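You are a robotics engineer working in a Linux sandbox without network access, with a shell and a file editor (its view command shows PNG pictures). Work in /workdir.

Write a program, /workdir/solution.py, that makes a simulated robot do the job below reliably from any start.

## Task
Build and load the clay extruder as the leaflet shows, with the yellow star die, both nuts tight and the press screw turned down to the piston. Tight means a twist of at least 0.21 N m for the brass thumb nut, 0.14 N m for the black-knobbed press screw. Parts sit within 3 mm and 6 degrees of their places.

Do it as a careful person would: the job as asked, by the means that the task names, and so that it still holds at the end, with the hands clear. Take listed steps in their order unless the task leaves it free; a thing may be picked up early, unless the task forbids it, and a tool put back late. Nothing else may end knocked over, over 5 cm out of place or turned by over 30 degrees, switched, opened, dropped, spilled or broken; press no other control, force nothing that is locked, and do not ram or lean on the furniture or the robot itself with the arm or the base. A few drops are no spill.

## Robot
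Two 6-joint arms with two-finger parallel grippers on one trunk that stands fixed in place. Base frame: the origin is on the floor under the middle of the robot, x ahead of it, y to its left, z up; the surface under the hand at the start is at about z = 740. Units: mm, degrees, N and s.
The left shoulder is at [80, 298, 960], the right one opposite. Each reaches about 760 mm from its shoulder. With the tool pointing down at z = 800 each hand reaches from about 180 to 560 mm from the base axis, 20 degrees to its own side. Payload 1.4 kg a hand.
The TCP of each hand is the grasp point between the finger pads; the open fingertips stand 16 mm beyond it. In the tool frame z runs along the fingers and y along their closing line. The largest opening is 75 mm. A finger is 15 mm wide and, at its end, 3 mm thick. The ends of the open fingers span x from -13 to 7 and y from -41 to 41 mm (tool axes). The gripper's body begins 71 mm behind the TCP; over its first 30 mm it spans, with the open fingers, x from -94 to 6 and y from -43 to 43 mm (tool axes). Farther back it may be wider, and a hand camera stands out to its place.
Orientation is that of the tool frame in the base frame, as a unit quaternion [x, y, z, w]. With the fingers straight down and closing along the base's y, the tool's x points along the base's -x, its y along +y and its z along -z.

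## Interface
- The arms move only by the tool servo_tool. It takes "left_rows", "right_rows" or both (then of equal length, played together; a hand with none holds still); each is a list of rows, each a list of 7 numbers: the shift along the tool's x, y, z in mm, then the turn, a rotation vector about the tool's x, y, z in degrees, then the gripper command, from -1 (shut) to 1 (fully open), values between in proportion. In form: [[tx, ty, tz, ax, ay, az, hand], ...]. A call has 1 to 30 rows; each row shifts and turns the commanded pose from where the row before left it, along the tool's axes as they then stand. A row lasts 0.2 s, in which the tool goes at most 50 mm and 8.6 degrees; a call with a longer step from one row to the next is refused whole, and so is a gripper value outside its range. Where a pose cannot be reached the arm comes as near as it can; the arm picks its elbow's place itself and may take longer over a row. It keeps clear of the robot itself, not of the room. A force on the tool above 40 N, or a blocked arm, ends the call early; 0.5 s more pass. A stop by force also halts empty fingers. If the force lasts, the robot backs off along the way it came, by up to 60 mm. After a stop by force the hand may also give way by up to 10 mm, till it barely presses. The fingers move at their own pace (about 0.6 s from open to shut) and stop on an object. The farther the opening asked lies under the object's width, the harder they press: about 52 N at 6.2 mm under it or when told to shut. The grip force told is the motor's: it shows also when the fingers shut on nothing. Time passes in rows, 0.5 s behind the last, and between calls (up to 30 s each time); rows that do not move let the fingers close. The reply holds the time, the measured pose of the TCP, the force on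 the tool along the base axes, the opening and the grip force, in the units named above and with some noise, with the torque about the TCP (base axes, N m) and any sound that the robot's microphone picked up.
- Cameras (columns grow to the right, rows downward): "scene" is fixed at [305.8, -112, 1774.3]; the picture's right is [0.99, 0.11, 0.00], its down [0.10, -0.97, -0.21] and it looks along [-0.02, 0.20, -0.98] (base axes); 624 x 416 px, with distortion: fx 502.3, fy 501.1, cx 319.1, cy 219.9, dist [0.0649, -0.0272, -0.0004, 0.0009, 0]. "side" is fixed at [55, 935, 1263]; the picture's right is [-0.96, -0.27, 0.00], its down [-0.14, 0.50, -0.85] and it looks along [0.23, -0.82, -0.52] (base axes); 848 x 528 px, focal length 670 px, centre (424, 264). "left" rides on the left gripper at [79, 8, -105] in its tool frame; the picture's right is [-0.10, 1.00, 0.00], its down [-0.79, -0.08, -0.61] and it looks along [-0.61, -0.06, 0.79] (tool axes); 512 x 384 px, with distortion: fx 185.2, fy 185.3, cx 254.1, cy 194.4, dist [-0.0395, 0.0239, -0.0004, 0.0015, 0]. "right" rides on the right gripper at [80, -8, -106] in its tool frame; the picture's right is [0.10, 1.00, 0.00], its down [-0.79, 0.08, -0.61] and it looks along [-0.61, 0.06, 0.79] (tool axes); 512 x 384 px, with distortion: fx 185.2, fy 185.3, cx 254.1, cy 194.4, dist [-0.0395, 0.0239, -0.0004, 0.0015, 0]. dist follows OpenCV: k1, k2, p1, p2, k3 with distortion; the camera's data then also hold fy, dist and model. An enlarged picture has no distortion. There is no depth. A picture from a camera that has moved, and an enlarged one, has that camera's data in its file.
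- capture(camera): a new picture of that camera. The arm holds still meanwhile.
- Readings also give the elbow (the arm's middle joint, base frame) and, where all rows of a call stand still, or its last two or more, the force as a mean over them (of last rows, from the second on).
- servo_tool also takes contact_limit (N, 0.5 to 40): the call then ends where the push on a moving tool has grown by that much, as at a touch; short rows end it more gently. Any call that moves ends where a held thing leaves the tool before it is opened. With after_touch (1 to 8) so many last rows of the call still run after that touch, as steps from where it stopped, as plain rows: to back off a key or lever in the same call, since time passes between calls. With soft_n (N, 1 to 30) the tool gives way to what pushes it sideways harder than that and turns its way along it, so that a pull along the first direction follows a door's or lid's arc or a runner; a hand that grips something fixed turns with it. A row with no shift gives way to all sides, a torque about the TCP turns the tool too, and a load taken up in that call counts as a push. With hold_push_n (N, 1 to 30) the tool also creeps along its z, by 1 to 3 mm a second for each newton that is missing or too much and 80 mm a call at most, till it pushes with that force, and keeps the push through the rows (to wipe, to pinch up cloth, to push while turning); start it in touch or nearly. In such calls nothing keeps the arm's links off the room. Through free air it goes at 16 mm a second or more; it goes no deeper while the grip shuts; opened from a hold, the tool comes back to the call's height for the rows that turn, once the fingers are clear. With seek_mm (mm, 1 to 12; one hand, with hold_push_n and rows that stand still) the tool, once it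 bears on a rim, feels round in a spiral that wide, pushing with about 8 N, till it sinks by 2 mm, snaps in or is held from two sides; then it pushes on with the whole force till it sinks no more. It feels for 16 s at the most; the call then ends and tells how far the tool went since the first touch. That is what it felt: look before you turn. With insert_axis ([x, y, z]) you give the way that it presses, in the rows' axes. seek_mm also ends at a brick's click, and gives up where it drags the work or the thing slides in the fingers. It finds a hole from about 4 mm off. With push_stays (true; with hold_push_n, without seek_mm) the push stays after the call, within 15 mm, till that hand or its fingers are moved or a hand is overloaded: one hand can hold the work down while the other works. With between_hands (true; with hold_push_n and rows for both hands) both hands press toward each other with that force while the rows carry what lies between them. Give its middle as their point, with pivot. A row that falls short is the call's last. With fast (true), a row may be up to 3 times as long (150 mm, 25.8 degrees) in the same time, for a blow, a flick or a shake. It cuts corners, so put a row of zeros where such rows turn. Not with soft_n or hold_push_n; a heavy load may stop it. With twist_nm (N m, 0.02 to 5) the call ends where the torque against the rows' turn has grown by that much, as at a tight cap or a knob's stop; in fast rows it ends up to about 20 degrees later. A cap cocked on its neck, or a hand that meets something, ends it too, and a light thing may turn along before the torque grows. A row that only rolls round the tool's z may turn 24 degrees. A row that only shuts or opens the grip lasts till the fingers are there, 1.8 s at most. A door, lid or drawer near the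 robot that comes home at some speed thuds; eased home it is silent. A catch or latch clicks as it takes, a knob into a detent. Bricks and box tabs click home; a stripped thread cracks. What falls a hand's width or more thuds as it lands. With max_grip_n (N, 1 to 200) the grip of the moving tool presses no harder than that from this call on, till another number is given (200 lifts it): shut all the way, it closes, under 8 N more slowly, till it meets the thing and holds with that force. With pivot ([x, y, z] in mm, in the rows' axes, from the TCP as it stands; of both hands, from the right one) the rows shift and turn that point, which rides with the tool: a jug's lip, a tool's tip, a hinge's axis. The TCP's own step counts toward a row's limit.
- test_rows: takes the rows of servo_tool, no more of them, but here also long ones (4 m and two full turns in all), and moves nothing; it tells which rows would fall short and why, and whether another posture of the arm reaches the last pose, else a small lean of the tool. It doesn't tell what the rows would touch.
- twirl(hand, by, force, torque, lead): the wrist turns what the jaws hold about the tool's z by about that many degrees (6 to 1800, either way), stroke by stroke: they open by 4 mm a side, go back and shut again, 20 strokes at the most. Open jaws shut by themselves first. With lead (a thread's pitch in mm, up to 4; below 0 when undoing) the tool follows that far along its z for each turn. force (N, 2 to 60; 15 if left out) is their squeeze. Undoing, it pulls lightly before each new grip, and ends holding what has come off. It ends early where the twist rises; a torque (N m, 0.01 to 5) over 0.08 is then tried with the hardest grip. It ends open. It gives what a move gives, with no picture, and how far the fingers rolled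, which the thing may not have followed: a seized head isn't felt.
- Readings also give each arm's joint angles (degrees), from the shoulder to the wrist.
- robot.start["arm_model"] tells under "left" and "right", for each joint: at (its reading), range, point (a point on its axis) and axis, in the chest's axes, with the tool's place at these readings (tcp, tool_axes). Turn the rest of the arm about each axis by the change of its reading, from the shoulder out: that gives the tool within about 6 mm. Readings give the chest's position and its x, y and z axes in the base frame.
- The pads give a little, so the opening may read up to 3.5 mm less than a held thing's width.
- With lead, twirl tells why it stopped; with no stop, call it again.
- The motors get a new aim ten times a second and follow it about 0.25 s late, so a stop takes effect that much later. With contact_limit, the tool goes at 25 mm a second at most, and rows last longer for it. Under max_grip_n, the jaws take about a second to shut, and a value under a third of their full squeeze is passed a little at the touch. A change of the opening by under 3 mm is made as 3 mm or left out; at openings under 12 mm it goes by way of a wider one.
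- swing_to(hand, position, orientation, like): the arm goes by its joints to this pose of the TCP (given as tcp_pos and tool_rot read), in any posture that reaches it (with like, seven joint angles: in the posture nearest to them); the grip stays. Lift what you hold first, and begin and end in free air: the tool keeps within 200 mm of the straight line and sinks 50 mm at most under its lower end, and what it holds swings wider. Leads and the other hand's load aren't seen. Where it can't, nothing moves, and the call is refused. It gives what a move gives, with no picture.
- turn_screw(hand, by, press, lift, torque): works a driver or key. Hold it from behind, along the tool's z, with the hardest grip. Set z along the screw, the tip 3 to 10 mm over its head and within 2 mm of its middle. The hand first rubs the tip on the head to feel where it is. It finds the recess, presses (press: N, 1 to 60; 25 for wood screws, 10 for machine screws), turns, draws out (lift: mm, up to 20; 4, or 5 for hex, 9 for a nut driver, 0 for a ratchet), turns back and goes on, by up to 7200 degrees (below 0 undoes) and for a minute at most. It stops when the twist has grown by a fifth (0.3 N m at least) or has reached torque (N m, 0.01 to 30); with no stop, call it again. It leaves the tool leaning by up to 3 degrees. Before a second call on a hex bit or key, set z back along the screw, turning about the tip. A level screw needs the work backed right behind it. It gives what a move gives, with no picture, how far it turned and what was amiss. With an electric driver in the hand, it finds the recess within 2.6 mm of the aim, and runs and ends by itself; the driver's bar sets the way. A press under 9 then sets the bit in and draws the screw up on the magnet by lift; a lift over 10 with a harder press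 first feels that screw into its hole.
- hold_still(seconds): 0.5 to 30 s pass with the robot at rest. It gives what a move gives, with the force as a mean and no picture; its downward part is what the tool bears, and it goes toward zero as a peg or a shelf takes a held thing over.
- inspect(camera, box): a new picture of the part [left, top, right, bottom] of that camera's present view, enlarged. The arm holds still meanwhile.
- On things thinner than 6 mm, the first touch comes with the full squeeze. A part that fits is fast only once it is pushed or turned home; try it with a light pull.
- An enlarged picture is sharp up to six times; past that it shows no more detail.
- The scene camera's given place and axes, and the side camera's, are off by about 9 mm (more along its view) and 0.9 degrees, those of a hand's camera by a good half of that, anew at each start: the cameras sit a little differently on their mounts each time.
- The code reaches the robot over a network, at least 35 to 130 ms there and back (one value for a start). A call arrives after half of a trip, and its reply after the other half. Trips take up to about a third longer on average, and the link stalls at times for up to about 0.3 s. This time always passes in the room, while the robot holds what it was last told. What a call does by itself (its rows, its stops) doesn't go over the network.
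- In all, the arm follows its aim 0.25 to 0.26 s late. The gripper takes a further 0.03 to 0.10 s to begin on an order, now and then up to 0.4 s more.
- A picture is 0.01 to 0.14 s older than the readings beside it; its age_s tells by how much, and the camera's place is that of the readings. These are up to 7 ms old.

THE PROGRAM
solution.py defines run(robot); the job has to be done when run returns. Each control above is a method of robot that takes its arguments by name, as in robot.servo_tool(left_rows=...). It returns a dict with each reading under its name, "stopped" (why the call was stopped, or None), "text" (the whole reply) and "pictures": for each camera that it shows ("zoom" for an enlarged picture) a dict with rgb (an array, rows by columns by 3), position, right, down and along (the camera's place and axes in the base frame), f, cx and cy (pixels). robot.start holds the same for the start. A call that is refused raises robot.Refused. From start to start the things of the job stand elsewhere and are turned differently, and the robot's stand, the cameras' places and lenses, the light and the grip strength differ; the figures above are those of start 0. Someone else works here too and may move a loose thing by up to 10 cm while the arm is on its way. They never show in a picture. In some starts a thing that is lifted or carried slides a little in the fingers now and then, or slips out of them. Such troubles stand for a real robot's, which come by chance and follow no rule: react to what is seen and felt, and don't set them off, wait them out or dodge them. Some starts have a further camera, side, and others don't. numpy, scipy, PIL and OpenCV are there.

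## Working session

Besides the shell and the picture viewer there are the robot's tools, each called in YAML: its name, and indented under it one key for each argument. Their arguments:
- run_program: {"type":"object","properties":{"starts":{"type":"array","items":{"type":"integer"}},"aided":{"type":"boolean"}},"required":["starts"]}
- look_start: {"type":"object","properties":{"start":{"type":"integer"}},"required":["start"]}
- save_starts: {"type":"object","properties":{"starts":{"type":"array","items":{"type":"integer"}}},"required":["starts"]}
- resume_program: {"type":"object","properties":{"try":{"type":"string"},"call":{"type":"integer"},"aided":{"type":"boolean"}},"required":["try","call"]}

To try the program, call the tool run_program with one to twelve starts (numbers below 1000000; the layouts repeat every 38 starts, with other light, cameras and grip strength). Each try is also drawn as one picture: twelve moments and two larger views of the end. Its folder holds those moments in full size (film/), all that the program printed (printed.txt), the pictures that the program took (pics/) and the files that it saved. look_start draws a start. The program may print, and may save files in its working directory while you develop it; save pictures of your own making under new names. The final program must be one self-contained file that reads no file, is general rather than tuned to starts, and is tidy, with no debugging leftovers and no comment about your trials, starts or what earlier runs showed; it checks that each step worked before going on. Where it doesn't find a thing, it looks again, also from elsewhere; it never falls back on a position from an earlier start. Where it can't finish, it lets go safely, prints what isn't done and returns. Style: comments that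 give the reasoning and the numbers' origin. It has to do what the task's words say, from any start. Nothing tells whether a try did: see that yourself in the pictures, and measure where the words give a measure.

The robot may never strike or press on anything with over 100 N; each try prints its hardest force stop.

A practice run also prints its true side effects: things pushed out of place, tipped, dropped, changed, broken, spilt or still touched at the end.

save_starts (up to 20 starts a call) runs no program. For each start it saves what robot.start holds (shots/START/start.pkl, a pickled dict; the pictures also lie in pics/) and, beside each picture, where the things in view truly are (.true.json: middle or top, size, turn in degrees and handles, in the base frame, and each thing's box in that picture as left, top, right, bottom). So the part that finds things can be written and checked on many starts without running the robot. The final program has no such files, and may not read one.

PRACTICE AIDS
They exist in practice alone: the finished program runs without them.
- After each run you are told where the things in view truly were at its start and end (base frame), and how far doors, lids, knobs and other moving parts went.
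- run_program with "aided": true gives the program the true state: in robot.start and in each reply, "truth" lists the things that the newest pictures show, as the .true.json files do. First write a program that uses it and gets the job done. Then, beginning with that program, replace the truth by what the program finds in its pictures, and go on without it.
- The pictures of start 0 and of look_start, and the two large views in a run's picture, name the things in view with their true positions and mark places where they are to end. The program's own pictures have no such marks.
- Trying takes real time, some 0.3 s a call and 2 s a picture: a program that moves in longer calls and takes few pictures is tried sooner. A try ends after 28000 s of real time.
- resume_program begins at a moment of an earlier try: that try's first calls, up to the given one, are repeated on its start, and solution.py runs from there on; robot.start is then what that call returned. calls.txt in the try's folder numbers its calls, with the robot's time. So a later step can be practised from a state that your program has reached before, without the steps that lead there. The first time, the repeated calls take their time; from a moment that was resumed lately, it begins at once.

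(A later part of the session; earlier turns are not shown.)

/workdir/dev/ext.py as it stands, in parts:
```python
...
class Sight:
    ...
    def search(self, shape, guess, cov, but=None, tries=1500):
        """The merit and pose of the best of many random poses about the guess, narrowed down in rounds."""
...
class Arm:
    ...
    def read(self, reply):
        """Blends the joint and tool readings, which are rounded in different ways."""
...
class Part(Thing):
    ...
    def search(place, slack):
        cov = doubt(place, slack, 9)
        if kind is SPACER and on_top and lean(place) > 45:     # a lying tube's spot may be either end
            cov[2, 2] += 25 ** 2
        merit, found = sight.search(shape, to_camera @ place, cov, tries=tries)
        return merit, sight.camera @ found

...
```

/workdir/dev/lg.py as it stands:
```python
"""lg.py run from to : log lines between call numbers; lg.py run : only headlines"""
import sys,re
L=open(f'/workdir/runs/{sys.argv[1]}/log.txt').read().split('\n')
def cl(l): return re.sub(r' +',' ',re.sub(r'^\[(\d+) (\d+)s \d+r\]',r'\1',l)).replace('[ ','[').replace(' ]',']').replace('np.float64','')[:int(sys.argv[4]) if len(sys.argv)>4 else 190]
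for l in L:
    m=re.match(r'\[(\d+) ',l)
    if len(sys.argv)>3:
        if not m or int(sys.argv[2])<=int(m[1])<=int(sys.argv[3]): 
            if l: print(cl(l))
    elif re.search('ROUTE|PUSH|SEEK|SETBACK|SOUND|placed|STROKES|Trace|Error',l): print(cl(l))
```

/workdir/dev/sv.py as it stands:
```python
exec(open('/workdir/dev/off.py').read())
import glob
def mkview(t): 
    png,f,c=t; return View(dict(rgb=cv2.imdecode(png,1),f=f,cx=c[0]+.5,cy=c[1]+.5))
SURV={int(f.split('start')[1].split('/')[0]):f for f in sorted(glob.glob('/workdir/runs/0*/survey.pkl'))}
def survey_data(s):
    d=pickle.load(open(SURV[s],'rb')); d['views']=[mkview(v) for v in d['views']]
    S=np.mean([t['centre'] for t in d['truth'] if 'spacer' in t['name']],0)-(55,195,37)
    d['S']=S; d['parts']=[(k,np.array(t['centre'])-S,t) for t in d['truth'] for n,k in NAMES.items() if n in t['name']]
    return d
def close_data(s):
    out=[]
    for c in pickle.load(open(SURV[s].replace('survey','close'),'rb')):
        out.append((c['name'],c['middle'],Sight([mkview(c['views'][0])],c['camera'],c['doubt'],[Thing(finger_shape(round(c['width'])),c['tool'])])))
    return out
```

View /tmp/m.png

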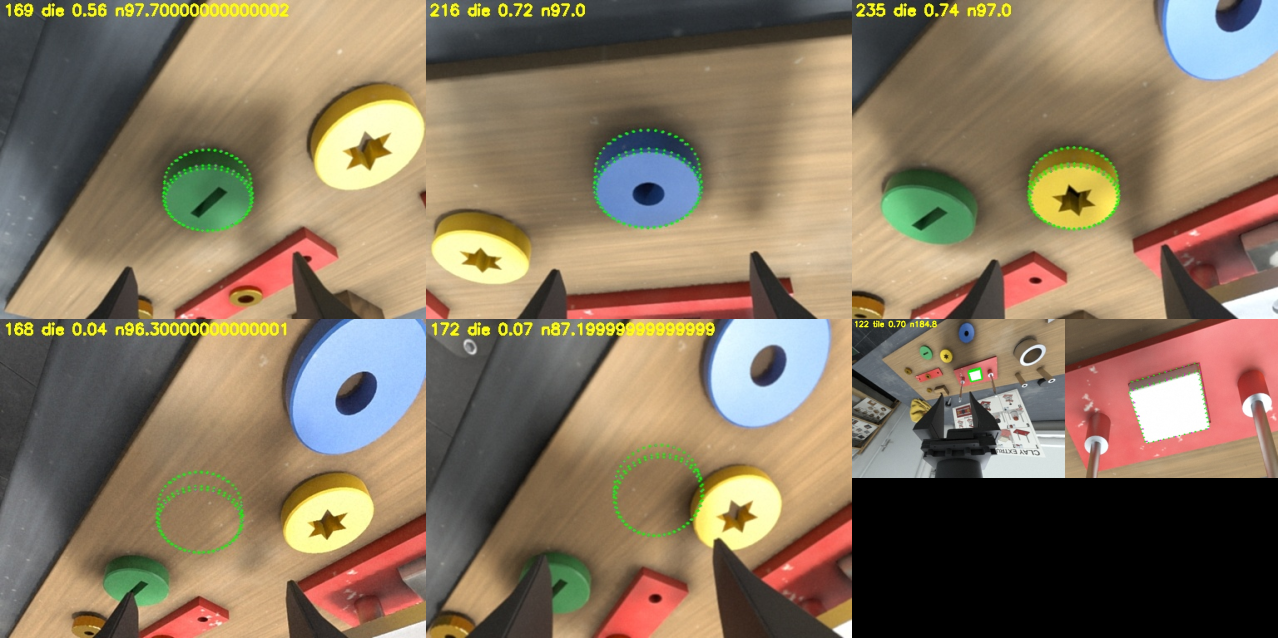

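```bash
cd /workdir; cat dev/tsv2.py; python3 dev/tsv2.py runs/040_start52/sv_15.pkl -v 2>&1 | tail -30 | cut -c1-160; grep -h ' placed ' runs/040_*/log.txt runs/036_*/log.txt | sed 's/.*placed //' | grep -E 'tile|holder|die|barrel' | sed 's/  */ /g' | sort | awk '{k=$1; c[k]++; if (k=="white") print}' | cut -c1-80
```

```text
"""tsv2.py run/sv_N.pkl ...: redo a first survey offline, picture to /tmp/sv.png"""
exec(open('/workdir/dev/sv.py').read())
_fp=Survey.find_part; SC={}
def fp(self,*a):
    f=_fp(self,*a)
    if f: SC[f.pose.tobytes()]=f.score
    if V: print('   ',a[0].name,len(a[2]),len(a[3]),f and (round(f.score,2),round(f.count),apply(f.pose,a[0].head).round(),round(lean(f.pose))))
    return f
Survey.find_part=fp; V='-v' in sys.argv
for f in [a for a in sys.argv[1:] if a!='-v']:
    d=pickle.load(open(f,'rb')); stand=Thing(STAND,d['stand']); S=Survey([mkview(v) for v in d['views']],d['camera'],stand)
    cl=S.find_clutter(); spots=list(S.spots)
    for c in cl+[Thing(Shape(BLOCK))]: S.claim(c)
    S.claim(stand,20)
    found=S.find_parts([st.kind for st in STEPS],[stand,Thing(Shape(BLOCK))])
    print(f.split('runs/')[-1],len(found),' '.join(f"{p.kind.name.split()[-1]}:{SC[p.place.tobytes()]:.2f}" for p in found),flush=True)
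    im=np.clip(S.image[...,::-1],0,255).astype(np.uint8).copy(); eye=d['camera'][:3,3]; im=cv2.resize(im,None,fx=2,fy=2)
    def px(P): P=eye+(P-eye)*((eye[2]-8)/(eye[2]-P[:,2]))[:,None]; return (2*(P[:,:2]-S.LOW)/S.STEP)[:,::-1].round().astype(int)
    for p in found: cv2.putText(im,p.kind.name.split()[-1],tuple(px(p.middle[None])[0]+(10,-20)),0,.5,(0,255,0),1)
    for u in px(np.array(spots).reshape(-1,3)): cv2.circle(im,tuple(u),2,(255,0,255),-1)
    cv2.imwrite('/tmp/sv.png',im)
    die holder 34 9 (np.float64(0.81), 269, array([-137.,  266.,    6.]), 0)
    yoke 31 9 (np.float64(0.83), 222, array([ -60., -215.,    5.]), 1)
    barrel 27 1 (np.float64(0.81), 198, array([-40., 166.,  30.]), 0)
    spacer 25 1 (np.float64(0.79), 100, array([ 55., 161.,  37.]), 0)
    spacer 23 1 (np.float64(0.79), 100, array([ 55., 231.,  37.]), 0)
    white tile 21 5 (np.float64(0.77), 84, array([-126.,  104.,    6.]), 1)
    clay slug 19 1 (np.float64(0.28), 109, array([-48., 426.,   8.]), 0)
    yellow star die 19 1 (np.float64(0.71), 88, array([-145., -155.,    7.]), 0)
    piston 18 1 (np.float64(0.6), 104, array([131., 268.,   0.]), 0)
    thumb nut 16 1 (np.float64(0.88), 92, array([-112., -295.,   10.]), 0)
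    thumb nut 15 1 (np.float64(0.86), 92, array([  23., -276.,   10.]), 0)
    clay slug 34 1 (np.float64(0.28), 109, array([-48., 426.,   8.]), 0)
    clay slug 14 1 (np.float64(0.31), 101, array([-37., -71.,  32.]), 11)
    press screw 14 19 (np.float64(0.48), 160, array([ 169., -240.,   11.]), 73)
    clay slug 12 10 (np.float64(0.69), 112, array([-46., 426.,   7.]), 90)
040_start52/sv_15.pkl 12 holder:0.81 yoke:0.83 barrel:0.81 spacer:0.79 spacer:0.79 tile:0.77 die:0.71 piston:0.60 nut:0.88 nut:0.86 screw:0.48 slug:0.69
white tile 51.8 0.66 151.2 [-0.03 0.56 -0. -0.07 0.14 -0.16]
white tile 51.9 0.67 151.2 [-0.47 0.44 0.02 0.23 -0.46 -0.1 ]
white tile 52.1 0.59 168.0 [-0.88 0.68 0.3 0.03 0.72 0.03]
white tile 52.8 0.63 168.0 [0.01 0.05 0.48 0.02 0.08 0.08]
white tile 52.8 0.66 151.2 [-0.43 -0.08 -0.13 -0.16 0.08 0.18]
white tile 52.8 0.67 151.2 [-0.05 -0.54 0.22 0.01 -0.51 0.02]
white tile 52.8 0.67 168.0 [-2.11 0.21 0.45 0.08 2.81 0. ]
white tile 52.8 0.69 168.0 [-0.15 0.12 0.56 -0.03 -0.01 -0.07]
white tile 52.8 0.7 151.2 [-0.13 -0.22 0.02 -0.01 -0.28 -0.14]
white tile 52.8 0.71 168.0 [-2.37 0.3 1.04 -0.01 2.77 0.05]
white tile 52.9 0.58 168.0 [-0.59 -0.07 0.46 -0. -0.12 -0.13]
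white tile 52.9 0.68 168.0 [-0.44 0.64 0.25 -0.03 0.16 0.02]
white tile 52.9 0.7 184.8 [-1.11 -0.4 0.39 -0.2 0.73 -0.36]
white tile 52.9 0.72 168.0 [-1.29 -0.22 1.29 0.13 2.9 -0.22]
white tile 53.0 0.65 141.4 [-0.3 0.36 -0.11 0.3 -0.62 -0.33]
white tile 53.0 0.67 151.2 [-0.79 0.31 0.66 0.1 -0.4 0.04]
white tile 53.0 0.7 168.0 [-0.01 0.06 0. 0.01 -0.35 0.09]
white tile 53.1 0.64 151.2 [-0.06 -0.48 0.12 -0.06 0.3 0.09]
white tile 53.3 0.63 168.0 [-0.41 -0.17 0.56 -0.2 0.07 -0.02]
white tile 53.8 0.63 151.2 [ 0.06 -0.07 0.15 0.22 0.41 -0.58]
white tile 53.8 0.65 117.6 [-0.85 0.02 0.17 -0.22 -0.22 -0.44]
white tile 53.9 0.68 151.2 [-0.11 -0.26 0.28 -0.08 -0.05 -0.21]
white tile 54.0 0.63 151.2 [-0.73 0.21 0.24 -0.08 -0.12 0.14]
white tile 54.0 0.65 163.8 [-0.71 0.18 0.18 -0.03 -0.17 0.3 ]
white tile 54.0 0.68 151.2 [-0.06 0.33 0.37 0.02 0.07 -0.02]
white tile 54.0 0.68 151.2 [-0.21 -0.22 -0.09 -0.09 0.05 -0.13]
white tile 54.3 0.65 151.2 [ 0.2 0.37 0.34 -0.31 0.28 -0.09]
```

View /tmp/sv.png

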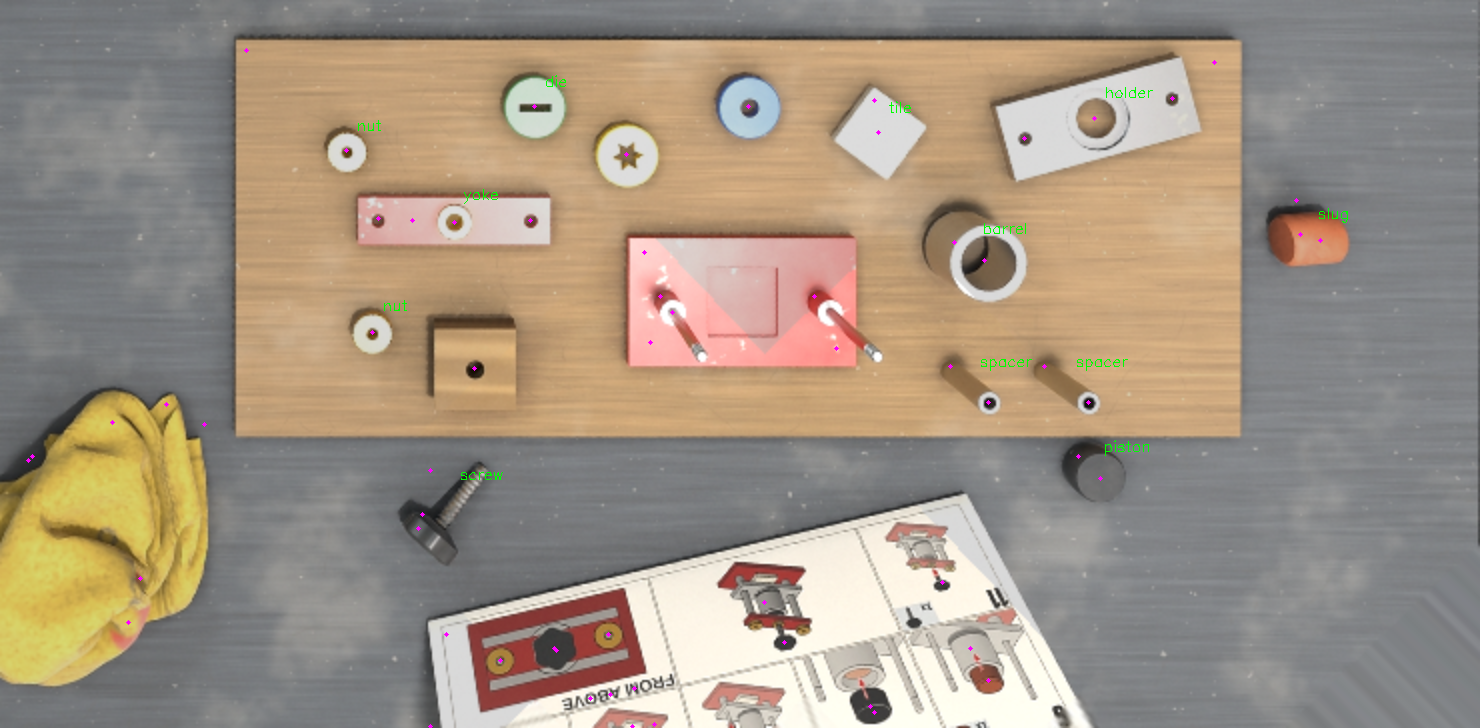

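```bash
cd /workdir; cat > /tmp/pl.py <<'E'
import glob,re,sys,numpy as np,collections
D=collections.defaultdict(list)
for f in sorted(sum([glob.glob(f'/workdir/runs/{n}_*/log.txt') for n in sys.argv[1:]],[])):
    L=open(f).read().split('\n')
    for i,l in enumerate(L):
        m=re.search(r'placed (\D+) ([\d.]+) ([\d.]+) ([\d.]+) \[(.*)\]',l)
        if m and float(m[4])>20:
            v=np.array(m[5].split(),float); bad='SETBACK' in L[i+1]
            D[m[1]].append((np.hypot(*v[:2]),abs(v[2]),np.hypot(*v[3:5]),float(m[3]),bad,f.split('/')[-2]))
for k,r in D.items():
    g=np.array([x[:4] for x in r if not x[4]])
    print(k,len(g),'xy',np.sort(g[:,0])[-3:].round(1),'z',np.sort(g[:,1])[-3:].round(1),'lean',np.sort(g[:,2])[-3:].round(1),'score',np.sort(g[:,3])[:2],'rejected',[(np.round(x[:4],1).tolist(),x[5]) for x in r if x[4]])
E
python3 /tmp/pl.py 036 040; python3 dev/lg.py 040_start38 | grep -A12 -B3 'spacer' | grep -v change | cut -c1-170 | head -40
```

```text
white tile 25 xy [1.1 1.2 2.1] z [0.6 0.6 0.7] lean [0.7 0.8 2.8] score [0.58 0.59] rejected [([2.4, 1.0, 2.8, 0.7], '036_start14'), ([1.3, 1.3, 2.9, 0.7], '040_start52')]
die holder 23 xy [1.6 1.6 1.8] z [0.7 0.7 1. ] lean [0.6 0.7 0.7] score [0.6  0.61] rejected []
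yellow star die 23 xy [1.1 1.4 2.1] z [0.6 1.  1. ] lean [0.5 0.6 0.6] score [0.55 0.56] rejected []
barrel 23 xy [1.3 1.5 1.5] z [0.9 0.9 1. ] lean [0.6 0.6 0.6] score [0.6  0.64] rejected []
clay slug 18 xy [1.7 2.2 4.3] z [0.5 0.5 0.6] lean [1.8 2.6 3.6] score [0.41 0.42] rejected []
piston 23 xy [1.4 1.6 1.7] z [0.5 0.6 0.7] lean [0.7 0.8 1.2] score [0.48 0.55] rejected []
spacer 46 xy [1.1 1.1 1.2] z [1.1 1.2 1.4] lean [0.7 0.7 1. ] score [0.48 0.49] rejected []
yoke 20 xy [1.2 1.4 1.5] z [0.6 0.6 0.7] lean [1.7 2.1 2.6] score [0.65 0.65] rejected []
thumb nut 40 xy [1.8 2.  2.2] z [1.  1.1 1.6] lean [1.2 1.5 1.6] score [0.57 0.57] rejected []
press screw 20 xy [2.  2.9 3.2] z [0.7 1.1 1.2] lean [1.4 1.4 1.7] score [0.48 0.54] rejected []
265 placed clay slug 51.6 0.55 95.2 [-0.26 -0.4 -0.09 -0.52 0.26 15.]
269 ROUTE piston left 3.67 38.6 [-0. 0. 29.2 0. -0. 0.] [-0.49 -0.17 131.44] True
300 placed piston 51.3 0.48 168.0 [0.75 -0.05 -0.01 0.19 0.71 -30.23]
303 ROUTE spacer left 1.22 15.6 [-1.31 0. 64.39 0. -7.5 0.] [-0.24 58.21 117.28] True
309 ROUTE spacer left 1.69 15.6 [-1.31 0. 64.39 0. -7.5 0.] [-0.24 58.21 117.28] True
311 ROUTE spacer left 1.22 15.6 [-1.31 0. 64.39 0. -7.5 0.] [-0.24 58.21 117.28] True
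317 ROUTE spacer left 1.67 15.6 [-1.31 0. 64.39 0. -7.5 0.] [-0.24 58.21 117.28] True
319 ROUTE spacer left 1.22 15.6 [-1.31 0. 64.39 0. -7.5 0.] [-0.24 58.21 117.28] True
325 ROUTE spacer left 1.68 15.6 [-1.31 0. 64.39 0. -7.5 0.] [-0.24 58.21 117.28] True
327 ROUTE spacer left 1.22 15.6 [-1.31 0. 64.39 0. -7.5 0.] [-0.24 58.21 117.28] True
333 SETBACK the spacer does not come into a good grip
345 ROUTE spacer left 1.68 15.6 [-1.31 0. 64.39 0. -7.5 0.] [-0.24 58.21 117.28] True
347 ROUTE spacer left 1.27 15.6 [-1.31 0. 64.39 0. -7.5 0.] [-0.24 58.21 117.28] True
353 ROUTE spacer left 1.74 15.6 [-1.31 0. 64.39 0. -7.5 0.] [-0.24 58.21 117.28] True
359 ROUTE spacer left 1.26 15.6 [-1.31 0. 64.39 0. -7.5 0.] [-0.24 58.21 117.28] True
365 ROUTE spacer left 1.74 15.6 [-1.31 0. 64.39 0. -7.5 0.] [-0.24 58.21 117.28] True
371 ROUTE spacer left 1.25 15.6 [-1.31 0. 64.39 0. -7.5 0.] [-0.24 58.21 117.28] True
377 ROUTE spacer left 1.73 15.6 [-1.31 0. 64.39 0. -7.5 0.] [-0.24 58.21 117.28] True
383 SETBACK the spacer does not come into a good grip
395 ROUTE spacer left 1.27 15.6 [-1.31 0. 64.39 0. -7.5 0.] [-0.24 58.21 117.28] True
426 placed spacer 28.4 0.53 164.0 [0.22 -0.5 0.07 0.2 0.69 -14.81]
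431 ROUTE spacer left 1.35 15.6 [-1.31 0. 64.39 0. -7.5 0.] [-0.66 -56.72 118.23] True
460 placed spacer 28.1 0.49 174.0 [0.22 -0.16 0.66 0.1 -0.34 -29.57]
465 ROUTE yoke left 2.5 36 [18.69 0. 18.39 0. -7.5 0.] [0.69 -18.72 145.58] True
496 placed yoke 48.6 0.66 372.0 [-0.25 -0.82 0.58 -0.73 0.49 179.83]
499 ROUTE thumb nut left 1.59 29 [-5. 0. 21.75 0. -30. 0.] [-4.8 57.07 166.3] True
537 placed thumb nut 39.7 0.68 183.6 [-1.23 0.58 0. 0.27 0.32 -25.55]
538 STROKES left 3.3 [-0. 0. 20.7 0. -0. 0.] 30
686 ROUTE thumb nut left 0.8 29 [-3.83 0. 21.92 0. -22.5 0.] [-1.59 -54.74 167.74] True
717 placed thumb nut 42.9 0.66 183.6 [-0.84 0.4 0.49 0.84 0.37 -39.73]
718 STROKES left 2.32 [-1.31 0. 21.39 0. -7.5 0.] 30
865 ROUTE press screw left 0.96 44.0 [-10. 0. 65.49 -0. -90. -0.] [-81.54 148.46 31.98] False
885 ROUTE press screw left 1.8 44.0 [-5. 0. 73.75 0. -30. 0.] [-3.71 1.48 211.55] True
915 placed press screw 55.6 0.57 293.6 [-0.86 1.12 -0.25 0.65 0.25 -57.89]
916 STROKES left 0.3 [-1.31 0. 73.39 0. -7.5 0.] 30
```

```bash
cd /workdir; python3 dev/lg.py 040_start38 303 327 200 | grep -v change | cut -c1-170 | head -24; grep -h 'placed yoke' runs/040_*/log.txt runs/036_*/log.txt | sed 's/.*placed //; s/  */ /g' | cut -c1-80; ls runs/040_start38/fits | grep -E '^03(05|10)' | grep jpg | tr '\n' ' '
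```

```text
303 ROUTE spacer left 1.22 15.6 [-1.31 0. 64.39 0. -7.5 0.] [-0.24 58.21 117.28] True
305 measure spacer 0.49 100.0 [0.62 -0.37 -0.11] 0.24
305 askew 0.57 95.0 [26.99 -1.33 -1.88] 34.31
309 ROUTE spacer left 1.69 15.6 [-1.31 0. 64.39 0. -7.5 0.] [-0.24 58.21 117.28] True
311 measure spacer 0.62 92.0 [-24.97 0.98 2.15] 0.6
311 ROUTE spacer left 1.22 15.6 [-1.31 0. 64.39 0. -7.5 0.] [-0.24 58.21 117.28] True
313 measure spacer 0.47 100.0 [-1.57 0.66 -0.44] 0.29
313 askew 0.56 94.0 [23.43 0.31 -1.86] 33.35
317 ROUTE spacer left 1.67 15.6 [-1.31 0. 64.39 0. -7.5 0.] [-0.24 58.21 117.28] True
319 measure spacer 0.61 95.0 [-23.04 -0.19 1.38] 0.8
319 ROUTE spacer left 1.22 15.6 [-1.31 0. 64.39 0. -7.5 0.] [-0.24 58.21 117.28] True
321 measure spacer 0.48 100.0 [-1.53 1.56 -0.] 0.24
321 askew 0.57 95.0 [23.27 1.69 -1.5] 33.39
325 ROUTE spacer left 1.68 15.6 [-1.31 0. 64.39 0. -7.5 0.] [-0.24 58.21 117.28] True
327 measure spacer 0.6 100.0 [-23.66 -1.97 1.5] 0.91
327 ROUTE spacer left 1.22 15.6 [-1.31 0. 64.39 0. -7.5 0.] [-0.24 58.21 117.28] True
yoke 48.6 0.66 372.0 [ -0.25 -0.82 0.58 -0.73 0.49 179.83]
yoke 48.8 0.69 392.2 [ 0.44 0.13 0.41 0.04 -2.62 -179.75]
yoke 49.6 0.73 392.2 [ -0.44 -0.14 0.39 0.93 0.01 179.83]
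yoke 48.5 0.68 389.2 [ -1.24 -0.66 0.22 -0.76 -0.71 -179.84]
yoke 48.8 0.68 391.2 [ -0.7 -0.22 0.18 -0.53 -0.44 -179.87]
yoke 48.5 0.73 394.2 [ 0.01 0.2 0.25 -0.66 -0.63 -179.91]
yoke 49.8 0.74 391.2 [-0.03 0.17 0.13 0.03 -0.09 0.25]
yoke 49.6 0.65 393.2 [ -1.47 0.19 0.04 -0.8 -0.32 -179.98]
yoke 49.7 0.77 391.2 [-0.07 0.65 0.69 -0.15 -0.15 0.14]
yoke 48.8 0.72 390.2 [ 0.46 -0.8 0.51 -0.45 -0.61 -179.93]
yoke 48.5 0.67 391.2 [ -1.1 -0.11 -0.2 1.24 -0.33 179.9 ]
yoke 48.6 0.77 392.2 [ 0.29 0.06 0.46 -0.66 -0.2 -0.08]
yoke 49.3 0.81 385.2 [ 0.66 0.83 -0.2 -0.24 -0.53 -0.1 ]
yoke 48.4 0.72 393.2 [ 1.14 0.21 -0.26 -0.38 -0.74 -0.07]
yoke 48.6 0.73 391.2 [ -0.41 -0.67 0.6 0.38 1.69 179.96]
yoke 49.7 0.76 390.2 [ -0.1 -0.49 0.23 -0.64 -1.25 -179.88]
yoke 49.8 0.72 390.2 [ 0.9 -0.36 0.12 -1.15 -0.07 -0.15]
yoke 48.5 0.74 374.0 [ 0.43 0.06 0.54 0.2 2.06 179.96]
yoke 48.8 0.65 389.2 [ -0.62 -0.37 0.41 0.01 0.29 179.95]
yoke 49.6 0.72 391.2 [ -0.95 -0.58 0.39 -0.69 -1.07 -179.77]
0305_128_spacer.jpg 0305_129_spacer.jpg 0305_130_spacer.jpg 0305_131_spacer.jpg 0305_132_spacer.jpg 0305_133_spacer.jpg 0305_134_spacer.jpg 0305_135_spacer.jpg 0305_136_spacer.jpg 0305_137_spacer.jpg 0305_138_spacer.jpg 0305_139_spacer.jpg 0305_140_spacer.jpg 
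```

```bash
cd /workdir; grep -h -B1 ' askew ' runs/0[234][0-9]_*/log.txt | grep -v '^--' | sed 's/^[^]]*] *//; s/  */ /g' | paste - - | awk -F'\t' '{n=split($1,a," "); for(i=1;i<=n;i++) if (a[i] ~ /^[0-9.]+$/) {s=a[i]; break}; split($2,b," "); if (b[2]>s+0.06) print}' | cut -c1-140 | sort | uniq | head -40; grep -n 'strain' src/*.py | cut -c1-150
```

```text
measure barrel 0.08 170.2 [11.89 -6.82 0.13] 179.8	askew 0.34 186.8 [ -3.26 -22.92 7.61] 58.73
measure barrel 0.13 170.2 [10.98 4. 0.7 ] 179.42	askew 0.25 189.2 [23.7 21.95 -1.13] 90.99
measure die holder 0.16 151.6 [ 0.41 -2.86 1.94] 10.54	askew 0.59 190.0 [ -3.51 -21.45 -35.4 ] 90.05
measure press screw 0.2 133.3 [-13.37 8.66 0.06] 74.83	askew 0.31 148.1 [-27.92 1.62 31.36] 71.25
measure press screw 0.37 149.0 [ 0.78 -3.69 -1.1 ] 73.74	askew 0.45 149.0 [-0.29 -1.52 0.52] 76.79
measure press screw 0.38 150.1 [-0.31 -2.4 -0.47] 73.26	askew 0.45 149.1 [-1.88 -0.79 0.83] 76.62
measure spacer 0.28 100.0 [-10.6 -2.71 1.75] 0.17	askew 0.58 100.0 [-20.94 13.54 1.72] 2.23
measure spacer 0.41 92.0 [ 37.75 -8.5 -33.7 ] 84.59	askew 0.57 100.0 [-21.74 12.49 1.88] 2.16
measure spacer 0.42 76.0 [ 36.34 0.39 -35.81] 85.01	askew 0.62 97.0 [-21.35 13.67 1.88] 2.18
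measure spacer 0.47 100.0 [-1.57 0.66 -0.44] 0.29	askew 0.56 94.0 [23.43 0.31 -1.86] 33.35
measure spacer 0.48 100.0 [-0.2 -1.2 -0.35] 0.31	askew 0.58 95.0 [ 21.92 -12.44 -2.01] 33.07
measure spacer 0.48 100.0 [-1.53 1.56 -0. ] 0.24	askew 0.57 95.0 [23.27 1.69 -1.5 ] 33.39
measure spacer 0.49 100.0 [ 0.36 -1.28 -0.27] 0.41	askew 0.59 95.0 [ 21.52 -13.3 -1.63] 32.67
measure spacer 0.49 100.0 [ 0.62 -0.37 -0.11] 0.24	askew 0.57 95.0 [26.99 -1.33 -1.88] 34.31
measure spacer 0.49 100.0 [-1. 0.59 0.23] 0.28	askew 0.57 95.0 [24.36 0.87 -1.43] 33.72
measure spacer 0.49 100.0 [-2.01 -0.19 0.41] 0.37	askew 0.6 95.0 [ 19.24 -12.54 -1.23] 32.75
measure thumb nut 0.11 107.4 [4.47 2.17 0.7 ] 36.9	askew 0.51 110.8 [11.03 9.53 -0.52] 100.93
measure thumb nut 0.17 108.8 [14.31 -7.13 3.73] 101.58	askew 0.76 10.2 [ 12.58 19.49 -115. ] 80.46
measure thumb nut 0.19 102.8 [-1.01 1.11 1.42] 40.18	askew 0.29 91.8 [-0.19 6.31 5.44] 80.4
measure thumb nut 0.19 112.8 [ 0.22 2.57 -0.78] 57.22	askew 0.62 109.8 [17.73 -8.13 -7.04] 35.84
measure thumb nut 0.46 103.4 [-3.81 -0.69 -0.6 ] 90.92	askew 0.54 103.4 [-3.83 -0.69 -0.33] 91.74
measure white tile 0.45 75.6 [1.85 0.39 1.08] 1.09	askew 0.67 75.6 [-1.71 0.55 1.67] 5.02
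measure yellow star die 0.04 96.3 [-3.14 -4.36 -0.1 ] 0.11	askew 0.19 88.6 [21.03 26.6 16.27] 61.48
measure yellow star die 0.06 96.3 [-4.37 0.42 -0.25] 0.08	askew 0.24 67.6 [-23.97 10.15 17.65] 77.37
measure yellow star die 0.07 87.2 [ 7.49 10.21 0.04] 0.18	askew 0.19 90.7 [20.21 13.9 15.9 ] 60.58
measure yellow star die 0.37 99.1 [ 5.18 -2.73 -1.22] 15.29	askew 0.81 96.3 [-4.45 -2. 3.01] 0.27
measure yellow star die 0.44 100.5 [10.38 -1.79 -4.96] 14.23	askew 0.8 95.6 [-0.75 -1.19 0.72] 0.47
measure yoke 0.24 112.2 [3.72 1.19 4.37] 179.98	askew 0.35 169.6 [14.45 20.9 36.54] 83.52
src/60_plan.py:19:def strain(q):
src/60_plan.py:39:        self.costs = np.mean([np.roll(strain(self.low) + strain(high), k, 1) for k in self.turns], 0) / 2
src/80_job.py:656:        extra = next((dz for dz in (14, 7) if strain(arm.rough_joints(at(top + dz))) < 8), 0)
```

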